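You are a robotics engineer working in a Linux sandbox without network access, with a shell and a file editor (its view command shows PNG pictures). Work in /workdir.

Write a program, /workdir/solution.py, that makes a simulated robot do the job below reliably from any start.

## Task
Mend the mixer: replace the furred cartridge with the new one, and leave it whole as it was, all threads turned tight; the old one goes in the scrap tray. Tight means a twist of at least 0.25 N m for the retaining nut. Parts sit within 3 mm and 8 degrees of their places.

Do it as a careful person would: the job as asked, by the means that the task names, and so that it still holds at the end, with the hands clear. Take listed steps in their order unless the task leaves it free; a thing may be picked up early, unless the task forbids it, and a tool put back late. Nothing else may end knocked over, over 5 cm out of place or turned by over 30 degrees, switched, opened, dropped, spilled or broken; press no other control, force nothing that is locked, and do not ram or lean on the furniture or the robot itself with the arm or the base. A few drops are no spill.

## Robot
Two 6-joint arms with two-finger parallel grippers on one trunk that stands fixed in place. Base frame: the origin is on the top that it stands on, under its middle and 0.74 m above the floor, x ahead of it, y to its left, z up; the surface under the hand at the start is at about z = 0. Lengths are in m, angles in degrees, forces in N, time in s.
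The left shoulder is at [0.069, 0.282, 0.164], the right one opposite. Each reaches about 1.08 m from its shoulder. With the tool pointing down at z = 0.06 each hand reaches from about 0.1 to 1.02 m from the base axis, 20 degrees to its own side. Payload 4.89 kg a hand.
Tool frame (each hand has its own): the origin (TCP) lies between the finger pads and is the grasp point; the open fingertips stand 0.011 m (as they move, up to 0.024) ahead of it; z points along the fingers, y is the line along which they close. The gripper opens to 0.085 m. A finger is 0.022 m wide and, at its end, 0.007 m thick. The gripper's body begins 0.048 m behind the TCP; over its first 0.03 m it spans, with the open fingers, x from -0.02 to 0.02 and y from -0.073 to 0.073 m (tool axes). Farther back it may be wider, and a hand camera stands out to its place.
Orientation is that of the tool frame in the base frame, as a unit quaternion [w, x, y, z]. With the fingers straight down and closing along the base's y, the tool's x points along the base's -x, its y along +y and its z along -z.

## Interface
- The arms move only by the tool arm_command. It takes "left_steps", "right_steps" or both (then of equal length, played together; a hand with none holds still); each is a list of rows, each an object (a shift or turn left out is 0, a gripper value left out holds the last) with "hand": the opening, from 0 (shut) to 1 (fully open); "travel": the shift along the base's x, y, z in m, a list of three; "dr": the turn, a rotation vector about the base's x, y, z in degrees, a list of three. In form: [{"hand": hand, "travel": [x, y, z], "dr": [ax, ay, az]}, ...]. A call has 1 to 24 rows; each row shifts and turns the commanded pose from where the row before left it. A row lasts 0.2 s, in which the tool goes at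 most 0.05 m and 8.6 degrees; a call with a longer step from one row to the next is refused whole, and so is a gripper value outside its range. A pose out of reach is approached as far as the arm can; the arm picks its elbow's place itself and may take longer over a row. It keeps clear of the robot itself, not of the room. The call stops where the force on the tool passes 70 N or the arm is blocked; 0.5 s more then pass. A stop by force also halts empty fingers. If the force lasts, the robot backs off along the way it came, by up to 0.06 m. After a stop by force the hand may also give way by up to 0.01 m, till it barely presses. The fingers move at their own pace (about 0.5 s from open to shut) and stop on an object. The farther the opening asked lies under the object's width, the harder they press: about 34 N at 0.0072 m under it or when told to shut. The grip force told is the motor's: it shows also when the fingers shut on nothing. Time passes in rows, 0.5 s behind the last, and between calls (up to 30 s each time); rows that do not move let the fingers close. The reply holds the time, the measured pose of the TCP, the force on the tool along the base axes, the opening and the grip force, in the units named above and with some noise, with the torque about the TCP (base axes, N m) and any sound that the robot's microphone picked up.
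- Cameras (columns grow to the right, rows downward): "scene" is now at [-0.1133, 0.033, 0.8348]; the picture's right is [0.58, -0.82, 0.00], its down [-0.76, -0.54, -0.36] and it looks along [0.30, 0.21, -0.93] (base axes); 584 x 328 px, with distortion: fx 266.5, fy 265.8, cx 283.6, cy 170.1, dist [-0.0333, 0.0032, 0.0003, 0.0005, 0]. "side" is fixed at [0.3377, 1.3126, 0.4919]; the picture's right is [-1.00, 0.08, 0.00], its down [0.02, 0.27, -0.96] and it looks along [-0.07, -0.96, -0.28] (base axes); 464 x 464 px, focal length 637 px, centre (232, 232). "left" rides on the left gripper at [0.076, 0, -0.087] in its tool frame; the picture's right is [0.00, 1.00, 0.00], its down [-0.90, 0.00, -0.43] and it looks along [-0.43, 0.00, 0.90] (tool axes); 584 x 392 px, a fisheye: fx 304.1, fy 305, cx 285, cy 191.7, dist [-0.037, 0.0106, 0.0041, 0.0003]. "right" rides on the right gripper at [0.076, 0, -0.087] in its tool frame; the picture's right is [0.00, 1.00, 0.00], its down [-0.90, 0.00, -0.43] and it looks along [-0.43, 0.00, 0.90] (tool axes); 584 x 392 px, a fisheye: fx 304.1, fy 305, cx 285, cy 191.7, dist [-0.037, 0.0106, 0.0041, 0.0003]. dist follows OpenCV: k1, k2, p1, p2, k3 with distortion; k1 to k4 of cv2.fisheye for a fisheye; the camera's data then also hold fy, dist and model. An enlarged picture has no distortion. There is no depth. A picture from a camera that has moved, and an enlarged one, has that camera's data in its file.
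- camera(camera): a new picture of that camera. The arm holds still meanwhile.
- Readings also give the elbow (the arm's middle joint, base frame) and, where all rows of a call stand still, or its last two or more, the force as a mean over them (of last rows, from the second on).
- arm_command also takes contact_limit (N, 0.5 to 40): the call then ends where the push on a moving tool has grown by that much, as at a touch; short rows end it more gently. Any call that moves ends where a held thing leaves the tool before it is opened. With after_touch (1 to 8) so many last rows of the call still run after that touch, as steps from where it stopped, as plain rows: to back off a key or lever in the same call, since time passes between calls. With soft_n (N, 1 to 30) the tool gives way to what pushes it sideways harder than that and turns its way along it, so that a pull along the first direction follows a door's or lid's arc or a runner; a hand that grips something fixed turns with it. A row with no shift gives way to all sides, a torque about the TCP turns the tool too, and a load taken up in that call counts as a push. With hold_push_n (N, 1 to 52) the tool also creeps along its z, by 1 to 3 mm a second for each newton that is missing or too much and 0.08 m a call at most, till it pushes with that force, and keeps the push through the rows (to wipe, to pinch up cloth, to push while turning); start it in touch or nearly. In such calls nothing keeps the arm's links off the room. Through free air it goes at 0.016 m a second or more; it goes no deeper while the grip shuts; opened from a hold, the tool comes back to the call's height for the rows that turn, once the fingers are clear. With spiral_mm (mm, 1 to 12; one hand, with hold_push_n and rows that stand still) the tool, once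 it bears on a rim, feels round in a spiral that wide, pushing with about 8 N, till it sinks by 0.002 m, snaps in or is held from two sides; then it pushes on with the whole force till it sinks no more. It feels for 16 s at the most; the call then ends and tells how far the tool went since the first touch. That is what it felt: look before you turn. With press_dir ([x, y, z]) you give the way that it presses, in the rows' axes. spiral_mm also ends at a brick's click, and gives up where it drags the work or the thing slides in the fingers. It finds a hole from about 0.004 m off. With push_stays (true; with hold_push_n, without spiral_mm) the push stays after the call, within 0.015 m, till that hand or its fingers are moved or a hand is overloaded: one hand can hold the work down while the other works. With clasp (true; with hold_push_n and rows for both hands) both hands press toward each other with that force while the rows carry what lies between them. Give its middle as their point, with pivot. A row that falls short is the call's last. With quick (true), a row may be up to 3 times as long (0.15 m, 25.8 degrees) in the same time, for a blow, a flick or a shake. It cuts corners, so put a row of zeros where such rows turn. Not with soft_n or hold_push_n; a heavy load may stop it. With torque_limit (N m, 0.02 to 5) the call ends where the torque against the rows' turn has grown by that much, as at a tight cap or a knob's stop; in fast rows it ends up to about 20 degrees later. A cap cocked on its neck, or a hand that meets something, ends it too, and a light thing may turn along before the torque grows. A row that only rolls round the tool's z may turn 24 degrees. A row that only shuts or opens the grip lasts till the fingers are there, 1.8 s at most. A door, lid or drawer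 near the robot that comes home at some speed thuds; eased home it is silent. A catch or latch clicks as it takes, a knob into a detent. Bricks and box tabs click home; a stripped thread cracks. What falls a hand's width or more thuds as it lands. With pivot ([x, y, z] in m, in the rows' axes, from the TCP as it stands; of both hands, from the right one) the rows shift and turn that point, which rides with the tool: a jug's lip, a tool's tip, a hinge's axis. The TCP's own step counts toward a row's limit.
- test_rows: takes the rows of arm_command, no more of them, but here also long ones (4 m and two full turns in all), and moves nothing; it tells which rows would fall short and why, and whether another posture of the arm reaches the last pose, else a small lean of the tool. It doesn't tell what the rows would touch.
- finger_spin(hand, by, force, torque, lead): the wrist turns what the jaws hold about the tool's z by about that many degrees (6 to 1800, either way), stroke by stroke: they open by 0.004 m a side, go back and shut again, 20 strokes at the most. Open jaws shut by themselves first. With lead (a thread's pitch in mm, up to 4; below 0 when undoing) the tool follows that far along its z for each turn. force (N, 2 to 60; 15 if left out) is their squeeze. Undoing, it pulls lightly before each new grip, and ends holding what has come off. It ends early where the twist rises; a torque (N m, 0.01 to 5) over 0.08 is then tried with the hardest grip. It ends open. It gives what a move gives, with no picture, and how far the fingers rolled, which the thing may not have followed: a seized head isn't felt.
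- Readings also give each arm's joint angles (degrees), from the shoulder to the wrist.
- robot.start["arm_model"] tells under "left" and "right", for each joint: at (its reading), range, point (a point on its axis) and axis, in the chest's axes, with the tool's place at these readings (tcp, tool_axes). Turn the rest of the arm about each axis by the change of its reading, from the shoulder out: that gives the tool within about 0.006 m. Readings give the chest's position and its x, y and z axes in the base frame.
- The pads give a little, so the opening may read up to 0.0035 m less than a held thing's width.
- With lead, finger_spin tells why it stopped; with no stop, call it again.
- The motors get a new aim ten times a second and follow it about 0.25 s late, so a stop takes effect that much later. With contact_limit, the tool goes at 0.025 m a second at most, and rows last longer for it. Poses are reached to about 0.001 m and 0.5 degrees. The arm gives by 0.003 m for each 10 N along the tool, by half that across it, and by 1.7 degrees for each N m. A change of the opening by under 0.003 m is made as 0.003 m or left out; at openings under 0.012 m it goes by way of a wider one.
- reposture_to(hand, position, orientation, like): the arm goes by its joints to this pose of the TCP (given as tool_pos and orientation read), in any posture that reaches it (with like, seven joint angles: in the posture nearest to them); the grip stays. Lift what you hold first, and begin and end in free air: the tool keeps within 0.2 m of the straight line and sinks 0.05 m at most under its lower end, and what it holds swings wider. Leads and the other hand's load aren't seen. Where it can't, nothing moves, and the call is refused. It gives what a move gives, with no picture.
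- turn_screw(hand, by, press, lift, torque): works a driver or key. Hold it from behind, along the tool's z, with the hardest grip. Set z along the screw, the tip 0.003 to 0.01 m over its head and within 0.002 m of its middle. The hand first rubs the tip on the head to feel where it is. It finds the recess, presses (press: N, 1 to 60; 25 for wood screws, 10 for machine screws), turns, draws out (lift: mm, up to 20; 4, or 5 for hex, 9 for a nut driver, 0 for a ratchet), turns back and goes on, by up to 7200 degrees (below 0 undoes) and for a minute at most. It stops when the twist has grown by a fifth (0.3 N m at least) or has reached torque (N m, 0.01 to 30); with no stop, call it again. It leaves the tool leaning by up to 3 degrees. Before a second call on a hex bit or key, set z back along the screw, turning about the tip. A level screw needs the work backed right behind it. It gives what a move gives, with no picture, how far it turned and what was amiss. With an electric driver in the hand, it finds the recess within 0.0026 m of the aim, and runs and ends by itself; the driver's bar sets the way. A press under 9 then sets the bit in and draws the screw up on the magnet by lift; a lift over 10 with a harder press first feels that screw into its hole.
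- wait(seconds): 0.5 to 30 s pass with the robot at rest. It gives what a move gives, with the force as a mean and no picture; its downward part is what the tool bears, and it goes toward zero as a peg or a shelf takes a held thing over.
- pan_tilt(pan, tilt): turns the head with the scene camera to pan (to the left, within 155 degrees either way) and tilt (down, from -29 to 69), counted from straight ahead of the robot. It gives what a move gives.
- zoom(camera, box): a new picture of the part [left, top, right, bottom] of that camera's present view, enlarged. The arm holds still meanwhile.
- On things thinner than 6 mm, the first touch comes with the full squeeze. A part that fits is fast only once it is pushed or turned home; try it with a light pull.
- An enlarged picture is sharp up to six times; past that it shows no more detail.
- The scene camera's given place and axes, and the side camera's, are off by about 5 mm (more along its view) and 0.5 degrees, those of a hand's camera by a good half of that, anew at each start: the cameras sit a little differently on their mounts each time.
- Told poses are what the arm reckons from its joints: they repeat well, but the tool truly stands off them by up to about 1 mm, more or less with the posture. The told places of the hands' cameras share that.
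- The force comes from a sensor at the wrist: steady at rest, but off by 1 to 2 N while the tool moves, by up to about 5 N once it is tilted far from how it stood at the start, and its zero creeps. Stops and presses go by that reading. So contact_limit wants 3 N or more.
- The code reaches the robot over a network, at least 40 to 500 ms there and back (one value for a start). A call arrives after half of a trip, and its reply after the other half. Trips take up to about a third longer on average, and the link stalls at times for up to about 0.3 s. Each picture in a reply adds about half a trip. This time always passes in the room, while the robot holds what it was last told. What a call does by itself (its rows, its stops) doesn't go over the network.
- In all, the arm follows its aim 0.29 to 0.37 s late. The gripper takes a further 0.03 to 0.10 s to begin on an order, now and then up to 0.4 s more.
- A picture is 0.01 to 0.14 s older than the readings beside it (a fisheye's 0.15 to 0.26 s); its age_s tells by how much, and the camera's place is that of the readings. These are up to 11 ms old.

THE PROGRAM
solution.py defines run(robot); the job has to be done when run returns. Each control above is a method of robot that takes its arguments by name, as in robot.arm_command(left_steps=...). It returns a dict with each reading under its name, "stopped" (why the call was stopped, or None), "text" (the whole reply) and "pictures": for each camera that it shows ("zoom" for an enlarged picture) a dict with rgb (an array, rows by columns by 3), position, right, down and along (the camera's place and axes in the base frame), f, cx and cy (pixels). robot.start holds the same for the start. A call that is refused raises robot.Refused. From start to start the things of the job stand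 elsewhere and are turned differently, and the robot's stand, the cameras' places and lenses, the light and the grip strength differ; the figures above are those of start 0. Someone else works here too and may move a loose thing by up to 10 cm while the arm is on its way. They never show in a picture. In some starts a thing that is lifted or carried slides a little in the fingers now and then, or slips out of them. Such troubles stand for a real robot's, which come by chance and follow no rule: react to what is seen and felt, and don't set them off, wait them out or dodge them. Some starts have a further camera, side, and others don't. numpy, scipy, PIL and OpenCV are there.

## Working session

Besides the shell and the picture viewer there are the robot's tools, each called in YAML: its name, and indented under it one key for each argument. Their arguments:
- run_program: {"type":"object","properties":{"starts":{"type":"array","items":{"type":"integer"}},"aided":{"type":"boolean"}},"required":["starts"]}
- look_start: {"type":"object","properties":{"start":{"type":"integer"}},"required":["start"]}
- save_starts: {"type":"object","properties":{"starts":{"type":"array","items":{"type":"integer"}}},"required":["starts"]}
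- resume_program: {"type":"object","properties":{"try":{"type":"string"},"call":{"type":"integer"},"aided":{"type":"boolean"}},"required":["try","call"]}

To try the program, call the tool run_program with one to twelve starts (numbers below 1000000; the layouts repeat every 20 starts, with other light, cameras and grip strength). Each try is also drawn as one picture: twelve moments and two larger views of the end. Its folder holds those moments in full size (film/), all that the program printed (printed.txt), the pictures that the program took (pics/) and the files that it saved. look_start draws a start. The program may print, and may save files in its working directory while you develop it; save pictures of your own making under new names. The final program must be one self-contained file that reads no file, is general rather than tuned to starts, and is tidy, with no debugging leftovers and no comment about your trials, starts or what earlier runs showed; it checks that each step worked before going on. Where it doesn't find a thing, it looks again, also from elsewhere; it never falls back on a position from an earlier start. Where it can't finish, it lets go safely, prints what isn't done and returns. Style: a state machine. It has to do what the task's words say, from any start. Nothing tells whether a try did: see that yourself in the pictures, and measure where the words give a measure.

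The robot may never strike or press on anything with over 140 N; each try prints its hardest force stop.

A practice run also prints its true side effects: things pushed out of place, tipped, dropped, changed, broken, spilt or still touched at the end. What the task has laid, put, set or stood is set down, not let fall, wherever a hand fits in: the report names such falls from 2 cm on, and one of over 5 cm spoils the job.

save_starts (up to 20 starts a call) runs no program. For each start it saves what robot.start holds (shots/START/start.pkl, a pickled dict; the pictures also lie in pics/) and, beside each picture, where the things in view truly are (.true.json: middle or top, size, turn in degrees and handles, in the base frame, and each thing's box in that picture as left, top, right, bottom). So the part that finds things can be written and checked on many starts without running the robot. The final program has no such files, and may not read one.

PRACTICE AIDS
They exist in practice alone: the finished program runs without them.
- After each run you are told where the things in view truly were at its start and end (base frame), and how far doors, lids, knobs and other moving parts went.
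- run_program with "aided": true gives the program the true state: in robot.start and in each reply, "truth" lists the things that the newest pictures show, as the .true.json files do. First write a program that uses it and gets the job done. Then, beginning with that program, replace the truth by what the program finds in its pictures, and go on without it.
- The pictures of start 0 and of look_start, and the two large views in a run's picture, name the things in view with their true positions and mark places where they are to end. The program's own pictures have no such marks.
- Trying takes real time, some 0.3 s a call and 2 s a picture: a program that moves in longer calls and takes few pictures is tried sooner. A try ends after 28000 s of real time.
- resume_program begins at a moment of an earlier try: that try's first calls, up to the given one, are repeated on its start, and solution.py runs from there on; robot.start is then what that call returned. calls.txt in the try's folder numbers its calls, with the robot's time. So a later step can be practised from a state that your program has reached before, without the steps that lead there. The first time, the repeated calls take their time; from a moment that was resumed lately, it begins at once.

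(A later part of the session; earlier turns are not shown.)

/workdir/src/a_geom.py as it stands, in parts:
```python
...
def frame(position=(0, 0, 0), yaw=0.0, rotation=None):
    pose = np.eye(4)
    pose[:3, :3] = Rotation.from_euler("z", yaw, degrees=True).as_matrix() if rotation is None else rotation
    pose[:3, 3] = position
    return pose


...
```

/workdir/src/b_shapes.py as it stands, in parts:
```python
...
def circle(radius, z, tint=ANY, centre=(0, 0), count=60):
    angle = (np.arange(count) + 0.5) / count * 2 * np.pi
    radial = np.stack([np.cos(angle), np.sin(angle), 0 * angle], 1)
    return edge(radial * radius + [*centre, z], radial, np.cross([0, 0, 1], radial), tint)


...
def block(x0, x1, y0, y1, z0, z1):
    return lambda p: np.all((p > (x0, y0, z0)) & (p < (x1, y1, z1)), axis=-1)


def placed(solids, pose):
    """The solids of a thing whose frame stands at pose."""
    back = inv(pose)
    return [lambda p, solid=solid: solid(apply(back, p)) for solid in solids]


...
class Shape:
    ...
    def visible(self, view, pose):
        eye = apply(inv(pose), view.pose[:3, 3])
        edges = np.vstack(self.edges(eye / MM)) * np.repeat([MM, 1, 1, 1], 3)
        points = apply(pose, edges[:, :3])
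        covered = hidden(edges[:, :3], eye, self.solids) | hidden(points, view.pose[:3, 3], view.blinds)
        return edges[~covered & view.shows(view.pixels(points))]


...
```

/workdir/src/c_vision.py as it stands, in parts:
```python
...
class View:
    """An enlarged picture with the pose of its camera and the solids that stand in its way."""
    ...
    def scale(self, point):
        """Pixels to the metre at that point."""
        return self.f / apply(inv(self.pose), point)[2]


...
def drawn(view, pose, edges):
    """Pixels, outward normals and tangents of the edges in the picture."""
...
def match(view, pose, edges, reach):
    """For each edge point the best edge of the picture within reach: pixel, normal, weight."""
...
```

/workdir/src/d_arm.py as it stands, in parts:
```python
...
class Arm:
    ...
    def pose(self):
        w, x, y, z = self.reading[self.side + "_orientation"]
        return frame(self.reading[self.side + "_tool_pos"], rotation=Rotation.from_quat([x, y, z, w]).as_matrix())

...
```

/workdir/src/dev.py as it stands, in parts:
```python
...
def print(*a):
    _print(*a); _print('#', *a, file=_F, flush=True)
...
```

```bash
cd /workdir; cat dev/geo2.py | head -90; cat mont.py crop.py; sed -n 120,260p runs/021_start0/trace.txt | cut -c1-210
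```

```text
import pickle,sys
from vis import *
import geo1
from geo1 import draw,BLUE,RED,WH
G=dict(x0=-69.7,x1=109.7,y=74.7,z=16,dz=178.4,dy=6,dr=3,bx=29,bz=34.3,br=4.6,l0=86,l1=102.2,ly=55.3,
  br_=17.5,bz_=30,nr=12,nr2=11.6,nz=49.5,sw=4.9,lw=4,lx=19.5,lz0=20,lz1=26)
BG=(0,-.7,.7)
def cmodel(g):
    g={k:v/1000 for k,v in g.items()};s=g['sw']
    return np.vstack([circle(g['br_'],g['bz_'],BG,n=60),circle(g['nr'],g['bz_'],WH,n=24,arc=(-70,70)),circle(g['nr2'],g['nz'],WH,n=30,arc=(100,260)),
      line((-s,-s*.7,.0678),(-s,s*.7,.0678),(-1,0,0),WH,8),line((-s*.7,s,.0678),(s*.7,s,.0678),(0,1,0),WH,8),line((-s*.7,-s,.0678),(s*.7,-s,.0678),(0,-1,0),WH,8),
      line((g['lx'],-.003,g['lz0']),(g['lx'],.003,g['lz0']),(1,0,0),WH,8),
      *[line((g['lx']-.0005,a*g['lw'],g['lz0']+.001),(g['lx']-.0005,a*g['lw'],g['lz1']-.001),(0,a,0),WH,6) for a in(-1,1)],
      ])
cs=[tube(.017,0,.0295),tube(.0115,0,.049),box(-.0046,.0046,-.0046,.0046,0,.0675)]
keys=list(G)
for n in (19,16,0):
    L=pickle.load(open(f'../runs/020_start{n}/log.pkl','rb'))[1:]
    d=next(t for t in L[0]['truth'] if 'dome' in t['name']);c=next(t for t in L[-1]['truth'] if 'new cart' in t['name'])
    base=[frame([*d['centre'][:2],0],d['yaw']-90),frame([*c['centre'][:2],0.004],c['yaw']-90)@frame([-.001,0,0])]
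    views=[View(l['pic']) for l in L]
    if len(sys.argv)>1:
        for v,l in zip(views,L): v.pose[:3,3]=l['p']-v.pose[:3,:3]@np.array([0,.0319,.1111])
    told=[v.pose.copy() for v in views]
    x=np.r_[np.zeros(18),[G[k] for k in keys]];x0=x.copy()
    sig=np.r_[3,3,3,.3,.3,.3,3,3,.1,.1,.1,1,3,3,.1,.1,.1,1,[3]*len(keys)]
    def parts(x):
        g=dict(zip(keys,x[18:]));a=(base[0]@nudge(x[6:12]),geo1.model(g),geo1.solids);b=(base[1]@nudge(x[12:18]),cmodel(g),cs)
        return [a]*6+[b]*3
    for reach in (.005,.003,.002,.001,.001,.0007):
        M=[]
        for v,t,(pose,E,so) in zip(views,told,parts(x)):
            v.pose=t@nudge(x[:6]);m=find_edges(v,pose,E,reach)
            vis=~hidden(E[:,:3],apply(inv(pose),v.pose[:3,3]),so)
            if so is geo1.solids: vis[120:152]=True
            M.append((m[0],m[1],m[2]*vis))
        def res(x):
            r=np.concatenate([np.sum((v.pixels(apply(pose,E[:,:3]),t@nudge(x[:6]))-m[0])*m[1],1)*m[2]*(1 if so is geo1.solids else .4) for v,t,m,(pose,E,so) in zip(views,told,M,parts(x))])
            f=max(.6,reach*400)
            return np.r_[np.sign(r)*f*np.sqrt(np.log1p((r/f)**2))*.5,(x-x0)/sig]
        r=least_squares(res,x);x=r.x
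    print(n,'cal',x[:6],'pose',x[6:18]);print({k:round(v,2) for k,v in zip(keys,x[18:].tolist())})
    for i in (6,8):
        pose,E,so=parts(x)[i];draw(views[i],pose,E[M[i][2]>0],M[i],f'../v/g{n}_{i}.png')
import sys
from PIL import Image, ImageDraw
def mont(out,files,cols=3,scale=1.0):
    ims=[Image.open(f).convert('RGB') for f in files]
    ims=[i.resize((int(i.width*scale),int(i.height*scale)),Image.LANCZOS) for i in ims]
    w=max(i.width for i in ims);h=max(i.height for i in ims)
    rows=(len(ims)+cols-1)//cols
    W=Image.new('RGB',(w*cols,h*rows))
    for k,i in enumerate(ims):
        W.paste(i,((k%cols)*w,(k//cols)*h))
        ImageDraw.Draw(W).text(((k%cols)*w+3,(k//cols)*h+3),files[k].split('/')[-1],fill=(255,0,255))
    W.save(out)
if __name__=='__main__':
    mont(sys.argv[1],sys.argv[4:],int(sys.argv[2]),float(sys.argv[3]))
import sys
from PIL import Image
# crop.py out scale cols file:x0,y0,x1,y1 ...
out,sc,cols=sys.argv[1],float(sys.argv[2]),int(sys.argv[3]);ims=[]
for a in sys.argv[4:]:
    f,b=a.split(':');i=Image.open(f).convert('RGB').crop(tuple(map(int,b.split(','))));ims.append(i.resize((int(i.width*sc),int(i.height*sc)),Image.BICUBIC))
w=max(i.width for i in ims);h=max(i.height for i in ims);W=Image.new('RGB',(w*cols,h*((len(ims)+cols-1)//cols)))
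for k,i in enumerate(ims): W.paste(i,(k%cols*w,k//cols*h))
W.save(out)
        true thrust ring [0.246, 0.104, 0.133] yaw -148.0 tilt 0
  63 arm_com r n=13 d=[0.  0.  1.2] r=[  0.   0. 288.]   -> t=110.0 p=[0.2467, 0.1042, 0.1459] j6=-138.1 F=[0.1, -0.7, 1.0] M=[0.08, -0.03, 0.0] w=0.0469 g=32.3
        true retaining nut [0.246, 0.104, 0.134] yaw -5.0 tilt 0
  64 arm_com r n=1 d=[0 0 0] r=[0 0 0] [60.0]  -> t=111.4 p=[0.2467, 0.1042, 0.1458] j6=-138.1 F=[0.0, -0.5, 0.7] M=[0.07, 0.0, 0.0] w=0.0604 g=0.1
  65 arm_com r n=13 d=[0. 0. 0.] r=[   0.    0. -288.]   -> t=114.8 p=[0.2466, 0.1039, 0.1454] j6=149.9 F=[-0.4, 0.8, 0.6] M=[-0.09, -0.05, 0.02] w=0.0604 g=0.0
  66 arm_com r n=1 d=[0 0 0] r=[0 0 0] [37.0]  -> t=116.0 p=[0.2467, 0.1039, 0.1455] j6=149.8 F=[0.8, 0.2, 1.4] M=[-0.02, -0.04, 0.02] w=0.0469 g=29.9
        true thrust ring [0.246, 0.104, 0.133] yaw -149.0 tilt 0
  67 arm_com r n=13 d=[0.  0.  1.2] r=[  0.   0. 288.]   -> t=119.4 p=[0.2467, 0.1041, 0.1466] j6=-138.4 F=[0.2, -0.1, -0.2] M=[0.03, 0.05, 0.0] w=0.0469 g=29.8
        true retaining nut [0.247, 0.104, 0.135] yaw -77.0 tilt 0
  68 arm_com r n=3 d=[0.  0.  2.5] r=[0. 0. 0.]   -> t=120.8 p=[0.2466, 0.1043, 0.1493] j6=-138.3 F=[-0.5, -0.3, -0.3] M=[0.05, -0.06, 0.03] w=0.0469 g=29.4
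        true retaining nut [0.247, 0.104, 0.137] yaw -77.0 tilt 0
  69 arm_com r n=7 d=[ 0.  0. 12.] r=[ 0.  0. -0.]  contact_limit=8 -> t=123.1 p=[0.2464, 0.1042, 0.1611] j6=-138.3 F=[0.0, -0.2, -0.5] M=[0.01, 0.02, 0.01] w=0.0469 g=29.5
        true retaining nut [0.247, 0.104, 0.149] yaw -77.0 tilt 0
  70 arm_com r n=3 d=[ 0.2  0.1 73.9] r=[ 0.  0. -0.]   -> t=124.5 p=[0.2464, 0.1042, 0.2355] j6=-138.3 F=[0.1, -0.7, 0.2] M=[0.12, 0.03, 0.01] w=0.0469 g=29.8
        true retaining nut [0.247, 0.104, 0.223] yaw -77.0 tilt 0
  71 zoom camera=right box=[184.18 177.26 369.16 325.54]
  72 arm_com r n=8 d=[0. 0. 0.] r=[   0.     0.  -169.9]   -> t=127.2 p=[0.2464, 0.1044, 0.2352] j6=31.5 F=[-0.9, 0.2, 0.1] M=[-0.01, -0.11, 0.01] w=0.0469 g=30.2
        true retaining nut [0.246, 0.104, 0.223] yaw 113.0 tilt 0
  73 arm_com r n=9 d=[ 221.6 -116.4 -151.2] r=[  0.   -0.2 -25. ]   -> t=129.8 p=[0.4687, -0.0123, 0.0847] j6=32.1 F=[0.0, 0.5, 0.3] M=[-0.06, -0.01, 0.01] w=0.0469 g=30.2
        true retaining nut [0.468, -0.013, 0.072] yaw 88.0 tilt 0
  74 arm_com r n=2 d=[ -0.7   0.3 -56.7] r=[ 0.2 -0.   0.5]   -> t=131.0 p=[0.4676, -0.0123, 0.0275] j6=31.4 F=[0.0, -0.3, 0.0] M=[0.06, 0.02, 0.03] w=0.0469 g=29.8
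        true retaining nut [0.467, -0.012, 0.015] yaw 88.0 tilt 0
  75 arm_com r n=8 d=[ 0.4  0.3 -7.5] r=[-0.3 -0.  -0.1]  contact_limit=4 -> t=133.3 p=[0.4679, -0.0123, 0.0232] j6=31.6 F=[-0.3, -0.5, 1.4] M=[0.04, -0.03, 0.02] w=0.0469 g=29.8
        STOP stopped in row 8 (right hand): the force on the tool changed by as much as was asked; the commanded pose now lies on the row's line, as far along as the tool got
        true retaining nut [0.467, -0.012, 0.011] yaw 88.0 tilt 0
#   laid nut [-0.1 -0.3 -0.8]
  76 arm_com r n=1 d=[0 0 0] r=[0 0 0] [63.0]  -> t=134.6 p=[0.4679, -0.0123, 0.0232] j6=31.6 F=[-0.4, -0.1, 0.9] M=[0.02, -0.04, 0.02] w=0.0634 g=0.1
  77 arm_com r n=4 d=[20.  -0.  73.8] r=[ 0.2 -0.  -0. ]   -> t=136.2 p=[0.4874, -0.0119, 0.0968] j6=30.6 F=[-0.8, 0.4, 0.6] M=[-0.07, -0.1, 0.01] w=0.0634 g=0.0
  78 zoom camera=right box=[202.56  83.31 356.43 221.34]
  79 arm_com r n=4 d=[-96.3  46.5 138.2] r=[ 0.2 -0.  -0. ] [85.0]  -> t=138.1 p=[0.3904, 0.0343, 0.2345] j6=40.1 F=[-0.1, 0.2, 0.8] M=[-0.02, 0.0, 0.0] w=0.0851 g=0.1
# == off ring 138.1
  80 arm_com r n=10 d=[-143.8   69.7    0.5] r=[ -0.1   0.3 -58.6]   -> t=140.9 p=[0.2469, 0.104, 0.2357] j6=115.2 F=[0.4, -0.2, 0.5] M=[0.03, 0.06, 0.01] w=0.0851 g=0.1
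  81 zoom camera=right box=[193.78  14.39 367.86 224.76]
#   mixer before ring 1.0 [-0.34  0.18 -0.1 ] -0.03
  82 zoom camera=right box=[230.25 126.83 327.93 215.25]
  83 arm_com r n=2 d=[ -0.2  -0.2 -63.7] r=[ 0.   0.3 -0. ] [49.0]  -> t=142.9 p=[0.247, 0.1035, 0.1722] j6=114.9 F=[-0.4, 0.2, 1.3] M=[-0.02, -0.05, 0.02] w=0.0492 g=0.0
  84 arm_com r n=4 d=[ -0.3   0.3 -18.7] r=[ 0.1 -0.3 -0.1]  contact_limit=8 -> t=144.5 p=[0.2472, 0.1045, 0.1529] j6=115.0 F=[-0.3, -0.1, 1.8] M=[0.02, -0.04, 0.02] w=0.0492 g=0.1
#   at ring [-0.5 -0.7  0.6]
  85 arm_com r n=1 d=[0 0 0] r=[0 0 0] [29.0]  -> t=145.7 p=[0.2471, 0.1044, 0.1534] j6=115.2 F=[-0.6, 0.1, 1.4] M=[-0.01, -0.08, 0.02] w=0.0333 g=20.0
        true thrust ring [0.247, 0.104, 0.133] yaw -149.0 tilt 0
  86 arm_com r n=7 d=[ 0.  0. 12.] r=[ 0. -0. -0.]  contact_limit=8 -> t=147.9 p=[0.247, 0.1042, 0.1651] j6=115.2 F=[0.1, 0.1, 0.4] M=[0.01, 0.03, -0.01] w=0.0333 g=20.2
        true thrust ring [0.247, 0.104, 0.145] yaw -149.0 tilt 0
  87 arm_com r n=3 d=[ 0.1  0.2 69.9] r=[ 0. -0. -0.]   -> t=149.3 p=[0.2468, 0.1048, 0.2357] j6=115.2 F=[-0.4, 0.0, 0.6] M=[0.02, -0.04, 0.02] w=0.0333 g=21.1
        true thrust ring [0.247, 0.105, 0.215] yaw -149.0 tilt 0
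  88 zoom camera=right box=[195.56 176.76 359.46 302.21]
  89 arm_com r n=12 d=[ 181.2  -40.8 -151.2] r=[-0.1  0.1 58.7]   -> t=152.8 p=[0.4281, 0.0632, 0.0844] j6=39.6 F=[-0.4, 0.2, 1.4] M=[-0.03, -0.03, 0.02] w=0.0333 g=20.6
        true thrust ring [0.428, 0.063, 0.064] yaw -90.0 tilt 0
  90 arm_com r n=2 d=[ -0.1   0.8 -55.9] r=[-0.1 -0.3 -0.3]   -> t=154.1 p=[0.4275, 0.0643, 0.0276] j6=40.6 F=[-0.1, -0.2, 1.4] M=[0.04, 0.01, 0.03] w=0.0333 g=20.3
        true thrust ring [0.427, 0.064, 0.007] yaw -90.0 tilt 0
  91 arm_com r n=8 d=[ 0.5 -0.3 -7.1] r=[0.1 0.1 0.5]  contact_limit=4 -> t=156.3 p=[0.4287, 0.0644, 0.0242] j6=40.0 F=[-0.3, -0.6, 1.7] M=[0.09, -0.05, 0.01] w=0.0333 g=20.1
        STOP stopped in row 8 (right hand): the force on the tool changed by as much as was asked; the commanded pose now lies on the row's line, as far along as the tool got
        true thrust ring [0.428, 0.064, 0.004] yaw -90.0 tilt 0
#   laid ring [ 0.7  0.4 -0.3]
  92 arm_com r n=1 d=[0 0 0] r=[0 0 0] [49.0]  -> t=157.5 p=[0.4287, 0.0645, 0.0241] j6=40.0 F=[-0.3, -0.7, 1.6] M=[0.13, -0.01, 0.02] w=0.0488 g=0.0
  93 arm_com r n=4 d=[20.   0.  58.9] r=[ 0.1  0.1 -0. ]   -> t=159.1 p=[0.4483, 0.0639, 0.0828] j6=38.7 F=[-0.3, 0.1, 1.3] M=[-0.01, -0.03, 0.01] w=0.0488 g=0.0
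  94 zoom camera=right box=[203.59  86.08 357.23 221.67]
  95 arm_com r n=4 d=[-80.6  16.1 152.2] r=[-0.1 -0.2 -0. ] [85.0]  -> t=161.1 p=[0.367, 0.08, 0.235] j6=45.4 F=[0.0, -0.6, 0.1] M=[0.11, 0.01, 0.03] w=0.0851 g=0.0
# == off old 161.1
  96 arm_com r n=10 d=[-120.3   23.7    0. ] r=[  0.5   0.2 -58.7]   -> t=163.9 p=[0.2475, 0.1042, 0.2346] j6=114.9 F=[0.6, -0.4, 1.0] M=[0.06, 0.13, 0.01] w=0.0851 g=0.1
  97 zoom camera=right box=[193.31  15.69 367.66 226.42]
#   mixer before old 1.0 [-0.06 -0.08 -0.12] 0.0
  98 zoom camera=right box=[219.71 118.36 335.2  241.35]
  99 arm_com r n=1 d=[ -0.7  -0.4 -32.6] r=[-0.2  0.1 -0.2] [40.0]  -> t=165.6 p=[0.2466, 0.1034, 0.2025] j6=114.7 F=[-0.6, 0.3, 1.3] M=[-0.04, -0.06, 0.02] w=0.0403 g=0.1
 100 arm_com r n=10 d=[  0.2   0.4 -46.5] r=[-0.3 -0.3 -0.2]  contact_limit=8 -> t=168.4 p=[0.2469, 0.1036, 0.1567] j6=115.5 F=[0.0, 0.0, 0.9] M=[0.01, 0.02, 0.03] w=0.0403 g=0.0
#   at old [-0.1  0.2 -0.7]
 101 arm_com r n=1 d=[0 0 0] r=[0 0 0] [19.0]  -> t=169.6 p=[0.2469, 0.1035, 0.1569] j6=115.5 F=[0.4, -0.1, 1.5] M=[0.04, 0.07, 0.02] w=0.0241 g=19.9
 102 arm_com r n=7 d=[ 0.  0. 12.] r=[-0.  0. -0.]  contact_limit=8 -> t=171.8 p=[0.2468, 0.1034, 0.1681] j6=115.5 F=[0.1, -0.6, -0.2] M=[0.09, 0.03, -0.01] w=0.0241 g=19.8
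        true furred cartridge [0.246, 0.105, 0.144] yaw -149.0 tilt 0
 103 arm_com r n=3 d=[ 0.1  0.1 66.9] r=[ 0.  -0.2  0. ]   -> t=173.2 p=[0.2468, 0.1038, 0.2355] j6=115.5 F=[0.2, -0.1, -0.4] M=[0.01, 0.04, 0.01] w=0.0241 g=19.5
        true furred cartridge [0.246, 0.105, 0.212] yaw -149.0 tilt 0
 104 zoom camera=right box=[171.66 150.87 379.91 349.23]
        true furred cartridge [0.246, 0.105, 0.211] yaw -149.0 tilt 0
 105 arm_com r n=9 d=[  87.2 -203.8  -31.5] r=[-0.1  0.3 59. ]   -> t=176.2 p=[0.3337, -0.1003, 0.2041] j6=30.9 F=[-0.3, -0.5, 0.6] M=[0.09, -0.03, 0.01] w=0.0241 g=19.4
        true furred cartridge [0.332, -0.1, 0.18] yaw -90.0 tilt 0
        true shampoo miniature [0.0, -0.26, 0.009] yaw -91.0 tilt 0
 106 zoom camera=right box=[124.78   0.   436.   237.91]
#   scrap 0.9628483653068542 [ 0.308 -0.1  ] [ 0.304 -0.1  ]
 107 arm_com r n=3 d=[-29.7   0.3 -83.1] r=[-0.3  0.   0.2]   -> t=178.1 p=[0.3036, -0.0997, 0.1206] j6=33.1 F=[0.4, -0.6, 0.8] M=[0.07, 0.07, 0.01] w=0.0241 g=19.4
        true furred cartridge [0.301, -0.1, 0.097] yaw -89.0 tilt 0
 108 arm_com r n=2 d=[  0.4  -0.3 -55.6] r=[ 0.1  0.1 -0.3]   -> t=179.3 p=[0.3048, -0.1007, 0.0653] j6=33.2 F=[-0.2, -0.2, 0.9] M=[0.06, -0.02, 0.02] w=0.0241 g=19.1
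        true furred cartridge [0.303, -0.101, 0.041] yaw -90.0 tilt 0
 109 arm_com r n=9 d=[-0.8  0.7 -8.3] r=[ 0.1  0.1 -0. ]  contact_limit=4 -> t=181.6 p=[0.3045, -0.0997, 0.062] j6=33.5 F=[0.2, 0.1, 1.8] M=[-0.01, 0.07, 0.02] w=0.0241 g=19.6
        STOP stopped in row 7 (right hand): the force on the tool changed by as much as was asked; the commanded pose now lies on the row's line, as far along as the tool got
        true furred cartridge [0.302, -0.1, 0.038] yaw -90.0 tilt 0
#   laid old [0.5 0.3 1. ]
 110 arm_com r n=1 d=[0 0 0] r=[0 0 0] [40.0]  -> t=182.8 p=[0.3045, -0.0997, 0.062] j6=33.5 F=[0.2, 0.2, 1.6] M=[0.0, 0.04, 0.02] w=0.0399 g=0.1
 111 arm_com r n=4 d=[20.  -0.1 85. ] r=[ 0.1 -0.  -0. ]   -> t=184.4 p=[0.3243, -0.1, 0.1471] j6=31.9 F=[-0.1, -0.1, 0.6] M=[0.03, -0.01, 0.0] w=0.0399 g=0.1
 112 zoom camera=right box=[203.5   77.15 357.17 220.59]
 113 arm_com r n=3 d=[-31.   81.6  87.9] r=[ 0.1 -0.  -0. ] [85.0]  -> t=186.1 p=[0.2932, -0.0177, 0.2346] j6=43.5 F=[0.5, 0.0, 1.1] M=[0.01, 0.09, 0.02] w=0.0848 g=0.0
# == on new 186.1
 114 arm_com r n=12 d=[ -17.2  393.7 -105.6] r=[ 0.2 -0.   0.3]   -> t=189.3 p=[0.2757, 0.3755, 0.1294] j6=65.2 F=[0.0, -0.7, 0.6] M=[0.11, 0.02, 0.02] w=0.0848 g=0.0
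 115 zoom camera=right box=[149.96  52.84 408.69 265.3 ]
#   new 0.19745222929936307 [0.2672 0.3822 0.0039] 100.11211981586672
 116 arm_com r n=12 d=[ -6.8  -3.2 -20.4] r=[ -0.7   0.3 -80.1]   -> t=193.3 p=[0.2692, 0.3727, 0.1093] j6=145.5 F=[0.7, 0.0, 1.4] M=[0.01, 0.11, 0.02] w=0.0848 g=0.0
 117 zoom camera=right box=[204.39 112.57 350.69 261.84]
#   new 0.1346153846153846 [0.2675 0.3829 0.0039] 98.86836181360091
 118 arm_com r n=1 d=[-1.7 10.2 -2.4] r=[ 0.1  0.1 -1.4] [40.0]  -> t=194.7 p=[0.2669, 0.3824, 0.1067] j6=147.4 F=[-0.1, -0.4, 1.1] M=[0.08, -0.01, 0.04] w=0.0403 g=0.1
 119 arm_com r n=10 d=[  0.6   0.5 -45.8] r=[0.1 0.2 0.1]  contact_limit=8 -> t=197.5 p=[0.268, 0.3832, 0.0612] j6=147.2 F=[-0.1, 0.5, 1.5] M=[-0.06, 0.0, 0.02] w=0.0403 g=0.0
#   at new [-0.5 -0.3 -0.3]
 120 arm_com r n=1 d=[0 0 0] r=[0 0 0] [19.0]  -> t=198.7 p=[0.2681, 0.3833, 0.0614] j6=147.2 F=[0.5, 0.3, 1.6] M=[-0.02, 0.07, 0.02] w=0.0244 g=19.7
        true new cartridge [0.268, 0.378, 0.039] yaw -87.0 tilt 3
 121 arm_com r n=11 d=[ -21.3 -279.7  173.6] r=[ 0.3 -0.4 22.4]   -> t=201.7 p=[0.2466, 0.1038, 0.2345] j6=115.1 F=[0.2, 0.3, 0.3] M=[-0.03, 0.04, 0.02] w=0.0244 g=18.7
        true new cartridge [0.248, 0.099, 0.212] yaw -64.0 tilt 3
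 122 zoom camera=right box=[195.78  15.46 370.22 226.65]
#   mixer with new 1.0 [ 0.08  0.24 -0.01] -0.02
 123 zoom camera=right box=[171.66 150.87 379.91 349.23]
#   held 0.25 [-0.903   0.6187 -0.0846] [-0.2862  1.3609 -0.7297]
 124 arm_com r n=2 d=[  0.9   0.  -46.4] r=[1.1 0.7 0.9]   -> t=203.7 p=[0.2478, 0.1038, 0.1879] j6=113.5 F=[-0.1, -0.1, 0.8] M=[0.03, 0.0, 0.01] w=0.0244 g=19.0
        true new cartridge [0.249, 0.1, 0.165] yaw -63.0 tilt 3
 125 arm_com r n=24 d=[ -0.3   0.  -35.8] r=[-0.2  0.3 -0.2]  contact_limit=6 -> t=205.6 p=[0.2479, 0.1046, 0.1841] j6=113.6 F=[0.3, -0.1, 1.1] M=[0.05, 0.08, 0.02] w=0.0241 g=18.6
        STOP stopped in row 6 (right hand): the force on the tool changed by as much as was asked; the commanded pose now lies on the row's line, as far along as the tool got
        true new cartridge [0.249, 0.1, 0.161] yaw -63.0 tilt 2
#   seat new True [ 0.4  0.8 28. ] [ 0.3 -0.1  1.1]
 126 arm_com r n=1 d=[0. 0. 2.] r=[0. 0. 0.]   -> t=206.6 p=[0.248, 0.1045, 0.186] j6=113.6 F=[-0.5, -0.4, 0.5] M=[0.05, -0.04, 0.03] w=0.0241 g=18.7
        true new cartridge [0.249, 0.1, 0.163] yaw -63.0 tilt 2
 127 arm_com r n=23 d=[ -0.5  -0.7 -33.9] r=[-0.2  0.3 -0.2]  contact_limit=8 -> t=208.6 p=[0.2483, 0.1048, 0.1835] j6=113.6 F=[0.3, -0.2, 1.2] M=[0.05, 0.02, 0.03] w=0.0241 g=18.5
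        STOP stopped in row 6 (right hand): the force on the tool changed by as much as was asked; the commanded pose now lies on the row's line, as far along as the tool got
        true new cartridge [0.249, 0.101, 0.161] yaw -63.0 tilt 1
#   seat new True [ 0.8  1.  27.4] [ 0.3 -0.2  1.2]
 128 arm_com r n=1 d=[0. 0. 2.] r=[0. 0. 0.]   -> t=209.6 p=[0.2482, 0.104, 0.1855] j6=113.5 F=[0.0, 0.1, 0.4] M=[-0.01, 0.03, 0.01] w=0.0241 g=18.3
        true new cartridge [0.249, 0.099, 0.163] yaw -63.0 tilt 1
 129 arm_com r n=23 d=[ -0.7  -0.2 -33.4] r=[-0.2  0.3 -0.2]  contact_limit=10 -> t=211.5 p=[0.2482, 0.1044, 0.1834] j6=113.5 F=[0.6, 0.6, 2.0] M=[-0.04, 0.12, 0.01] w=0.0241 g=18.1
        STOP stopped in row 6 (right hand): the force on the tool changed by as much as was asked; the commanded pose now lies on the row's line, as far along as the tool got
        true new cartridge [0.249, 0.1, 0.161] yaw -63.0 tilt 1
#   seat new True [ 0.7  0.6 27.3] [0.6 0.6 2. ]
 130 arm_com r n=1 d=[0. 0. 2.] r=[0. 0. 0.]   -> t=212.5 p=[0.2483, 0.1044, 0.1851] j6=113.6 F=[0.1, 0.3, 0.4] M=[-0.05, 0.05, -0.01] w=0.0241 g=18.2
        true new cartridge [0.249, 0.1, 0.163] yaw -64.0 tilt 1
 131 arm_com r n=23 d=[ -0.8  -0.6 -33. ] r=[-0.2  0.3 -0.2]  contact_limit=12 -> t=214.6 p=[0.248, 0.1045, 0.1834] j6=114.1 F=[0.0, 0.5, 1.8] M=[-0.05, 0.02, 0.02] w=0.0241 g=17.9
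        STOP stopped in row 7 (right hand): the force on the tool changed by as much as was asked; the commanded pose now lies on the row's line, as far along as the tool got
        true new cartridge [0.249, 0.1, 0.161] yaw -64.0 tilt 1
#   seat new True [ 0.5  0.7 27.3] [0.  0.5 1.8]
 132 arm_com r n=1 d=[0. 0. 2.] r=[0. 0. 0.]   -> t=215.7 p=[0.2482, 0.1035, 0.1852] j6=114.0 F=[0.4, -0.2, 0.2] M=[0.02, 0.08, 0.0] w=0.0241 g=18.4
        true new cartridge [0.249, 0.099, 0.163] yaw -64.0 tilt 1
# Traceback (most recent call last):
  File "solution.py", line 754, in run
    try: _run(p)
         ~~~~^^^
  File "solution.py", line 703, in run
    Job(robot).run()
    ~~~~~~~~~~~~~~^^
  File "solution.py", line 697, in run
```

```bash
cd /workdir; P=runs/021_start0/pics; python3 mont.py v/m1.png 3 0.8 $P/142_zoom.png $P/144_zoom.png $P/151_zoom.png $P/027_zoom.png $P/035_zoom.png $P/138_zoom.png; python3 mont.py v/m2.png 3 0.8 $P/039_zoom.png $P/050_zoom.png $P/057_zoom.png $P/062_zoom.png $P/090_zoom.png $P/099_zoom.png $P/103_zoom.png $P/110_zoom.png $P/117_zoom.png
```

```text
(no output)
```

View /workdir/v/m1.png

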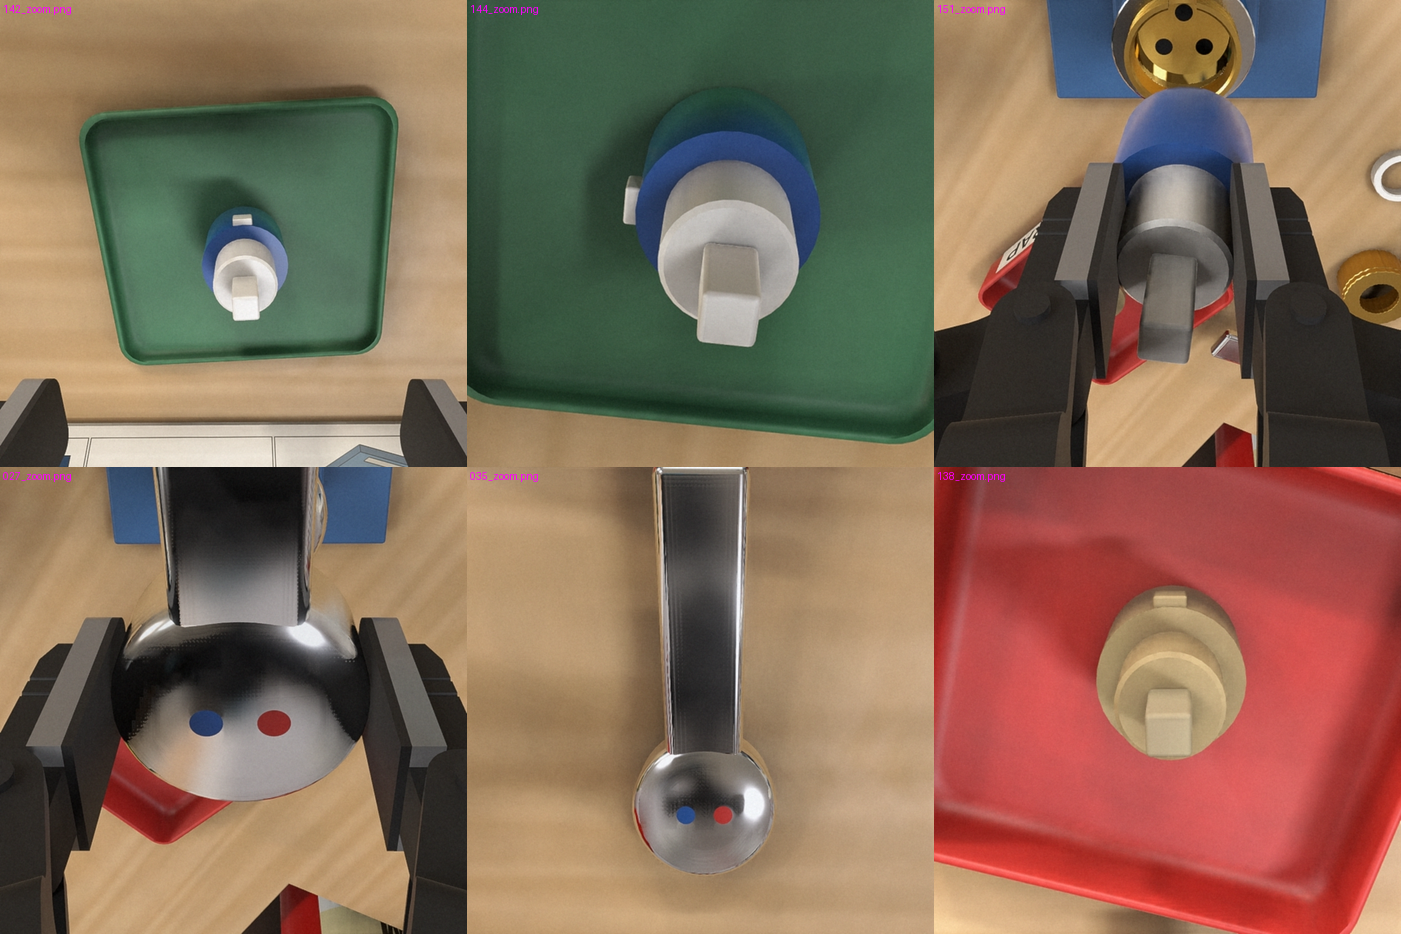

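View /workdir/v/m2.png

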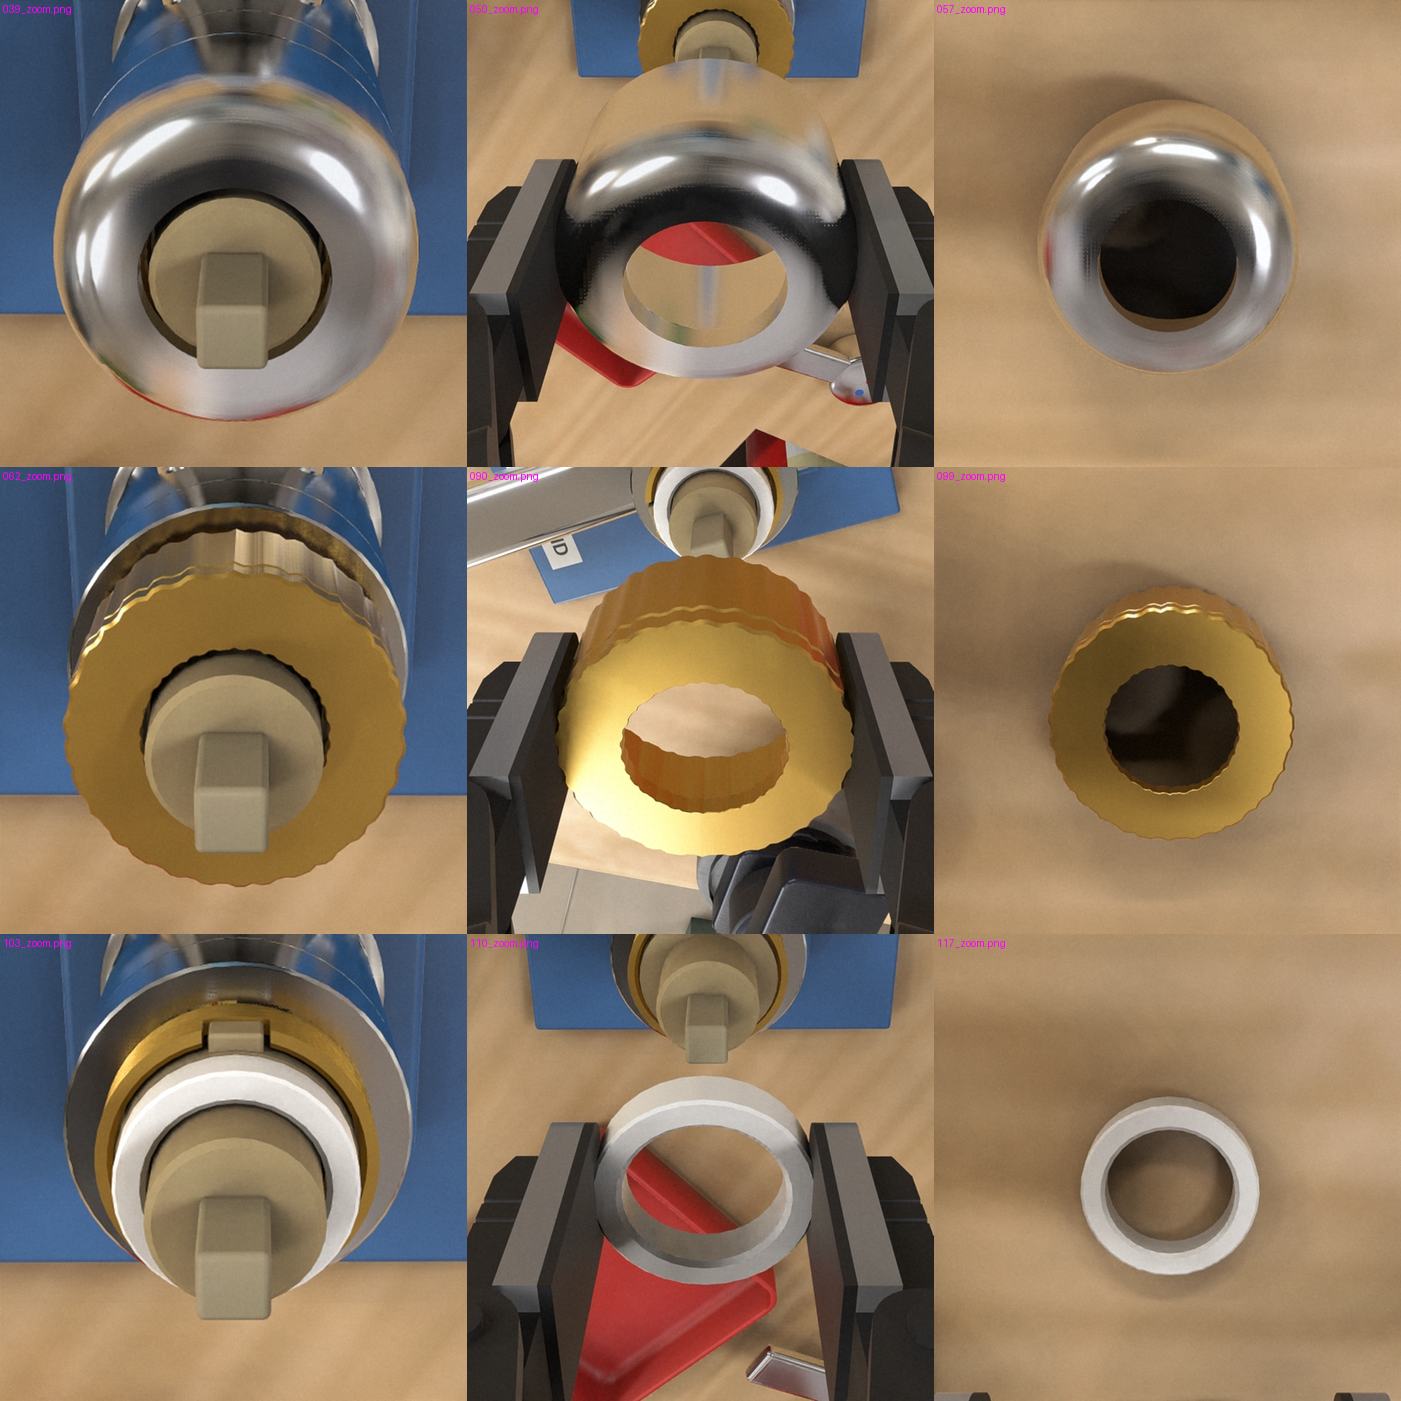

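```bash
cd /workdir; cat > dev/load.py <<'E'
import pickle,os,sys,glob,time
from PIL import Image
for f in ('a_geom','b_shapes','c_vision','d_arm'): exec(open(f'/workdir/src/{f}.py').read())
np.set_printoptions(precision=3,suppress=True,linewidth=170)
def views(run):
    run=glob.glob(f'/workdir/runs/{run}*')[0]
    L=pickle.load(open(run+'/views.pkl','rb'));out=[]
    files=sorted(f for f in glob.glob(run+'/pics/*_zoom.png'))
    import json
    J=[json.load(open(f[:-3]+'json')) for f in files]
    k=0
    for m in L:
        for j in range(k,len(files)):
            d=J[j]
            if abs(d.get('f',d.get('focal_px',0))-m['f'])<.06: break
        else: continue
        k=j
        v=View(dict(rgb=np.array(Image.open(files[j]).convert('RGB')),f=m['f'],cx=m['cx'],cy=m['cy']),m['cam'].copy());v.meta=m;v.file=files[j];v.tag=m.get('tag') or ''
        r=m['reading'];side=m.get('side','right')
        if r and v.tag!='survey' and 'scene' not in v.tag:
            w,x,y,z=r[side+'_orientation'];v.tool=m.get('tool',frame(r[side+'_tool_pos'],rotation=Rotation.from_quat([x,y,z,w]).as_matrix()))
            half=r[side+'_gripper_width']/2
            fingers = [block(-0.0125, 0.0125, y, y + 0.012, -0.03, 0.026) for y in (half + 0.0003, -half - 0.0123)]
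            links = [block(-0.022, 0.022, y, y + 0.04, -0.08, -0.005) for y in (half + 0.0003, -half - 0.0403)]
            v.blinds=placed(fingers+links,v.tool)
        v.truth={t['name']:t for t in m['truth'] or []}
        out.append(v)
    return out
def tagged(V,t): return [v for v in V if v.tag==t][0]
def draw(v,shape,pose,reach=.0006,z=2):
    im=cv2.resize(np.array(Image.open(v.file).convert('RGB')),None,fx=z,fy=z,interpolation=cv2.INTER_CUBIC)
    E=shape.visible(v,pose)
    if len(E):
        px,_,_=drawn(v,pose,E);q,n,w=match(v,pose,E,reach)
        for a,b,c in zip(px,q,w):
            ok=c>0 and norm(a-b)<max(.7,.00035*v.scale(pose[:3,3]))
            cv2.circle(im,tuple(int(t) for t in (a+.5)*z),2,(0,255,0) if ok else (255,0,255),-1)
    return im
def sheet(ims,out,cols=3,size=520):
    ims=[cv2.resize(i,(size,int(size*i.shape[0]/i.shape[1])),interpolation=cv2.INTER_AREA) for i in ims]
    W=np.zeros((size*((len(ims)+cols-1)//cols),size*cols,3),np.uint8)
    for k,i in enumerate(ims): W[k//cols*size:k//cols*size+i.shape[0],k%cols*size:k%cols*size+size]=i[:size]
    Image.fromarray(W).save('/workdir/v/'+out)
E
cat runs/021_start0/pics/142_zoom.json; cd dev; python3 - <<'E'
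from load import *
V=views('021')
for v in V: print(v.tag,v.file[-12:],v.rgb.shape)
v=tagged(V,'wide new');print(v.truth['new cartridge'])
for t in ('laid lever','laid dome','laid nut','laid ring'):
    v=tagged(V,t);print(t,v.meta['pose'][:3,3],[ (k,x) for k,x in v.truth.items() if t[5:] in k])
E
```

```text
{"position": [0.1996, 0.3747, 0.2158], "right": [-0.0021, 1.0, 0.0103], "down": [0.9031, -0.0026, 0.4294], "along": [0.4293, 0.0102, -0.9031], "f": 585.1, "cx": 306.7, "cy": 371.0, "age_s": 0.194}survey 008_zoom.png (327, 584, 3)
cal 010_zoom.png (584, 584, 3)
cal 013_zoom.png (584, 584, 3)
cal 015_zoom.png (584, 584, 3)
held lever off 027_zoom.png (584, 584, 3)
laid lever 035_zoom.png (584, 584, 3)
mixer before dome 038_zoom.png (584, 584, 3)
seated dome 039_zoom.png (584, 584, 3)
held dome off 050_zoom.png (584, 584, 3)
laid dome 057_zoom.png (584, 584, 3)
mixer before nut 061_zoom.png (584, 584, 3)
seated nut 062_zoom.png (584, 584, 3)
held nut off 090_zoom.png (584, 584, 3)
laid nut 099_zoom.png (584, 584, 3)
mixer before ring 102_zoom.png (584, 584, 3)
seated ring 103_zoom.png (584, 584, 3)
held ring off 110_zoom.png (584, 584, 3)
laid ring 117_zoom.png (584, 584, 3)
mixer before old 121_zoom.png (584, 584, 3)
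seated old 122_zoom.png (584, 584, 3)
held old off 129_zoom.png (584, 584, 3)
scrap 131_zoom.png (584, 584, 3)
laid old 138_zoom.png (584, 584, 3)
wide new 142_zoom.png (584, 584, 3)
table new 144_zoom.png (584, 584, 3)
mixer with new 150_zoom.png (584, 584, 3)
held new on 151_zoom.png (584, 584, 3)
{'name': 'new cartridge', 'centre': [0.27, 0.379, 0.038], 'size': [0.035, 0.037, 0.068], 'yaw': -87.0, 'tilt': 0, 'foot_top_z': [0.004, 0.072]}
laid lever [ 0.484 -0.096  0.   ] [('tap lever', {'name': 'tap lever', 'centre': [0.45, -0.096, 0.016], 'size': [0.048, 0.116, 0.032], 'yaw': -90.0, 'tilt': 0, 'foot_top_z': [0.0, 0.032]})]
laid dome [0.512 0.084 0.   ] [('dome cover', {'name': 'dome cover', 'centre': [0.512, 0.084, 0.016], 'size': [0.052, 0.052, 0.032], 'yaw': -90.0, 'tilt': 0, 'foot_top_z': [0.0, 0.033]})]
laid nut [ 0.468 -0.012  0.   ] [('retaining nut', {'name': 'retaining nut', 'centre': [0.467, -0.012, 0.011], 'size': [0.047, 0.047, 0.022], 'yaw': 88.0, 'tilt': 0, 'foot_top_z': [0.0, 0.022]})]
laid ring [0.429 0.065 0.   ] [('thrust ring', {'name': 'thrust ring', 'centre': [0.428, 0.064, 0.004], 'size': [0.033, 0.033, 0.008], 'yaw': -90.0, 'tilt': 0, 'foot_top_z': [0.0, 0.008]})]
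```

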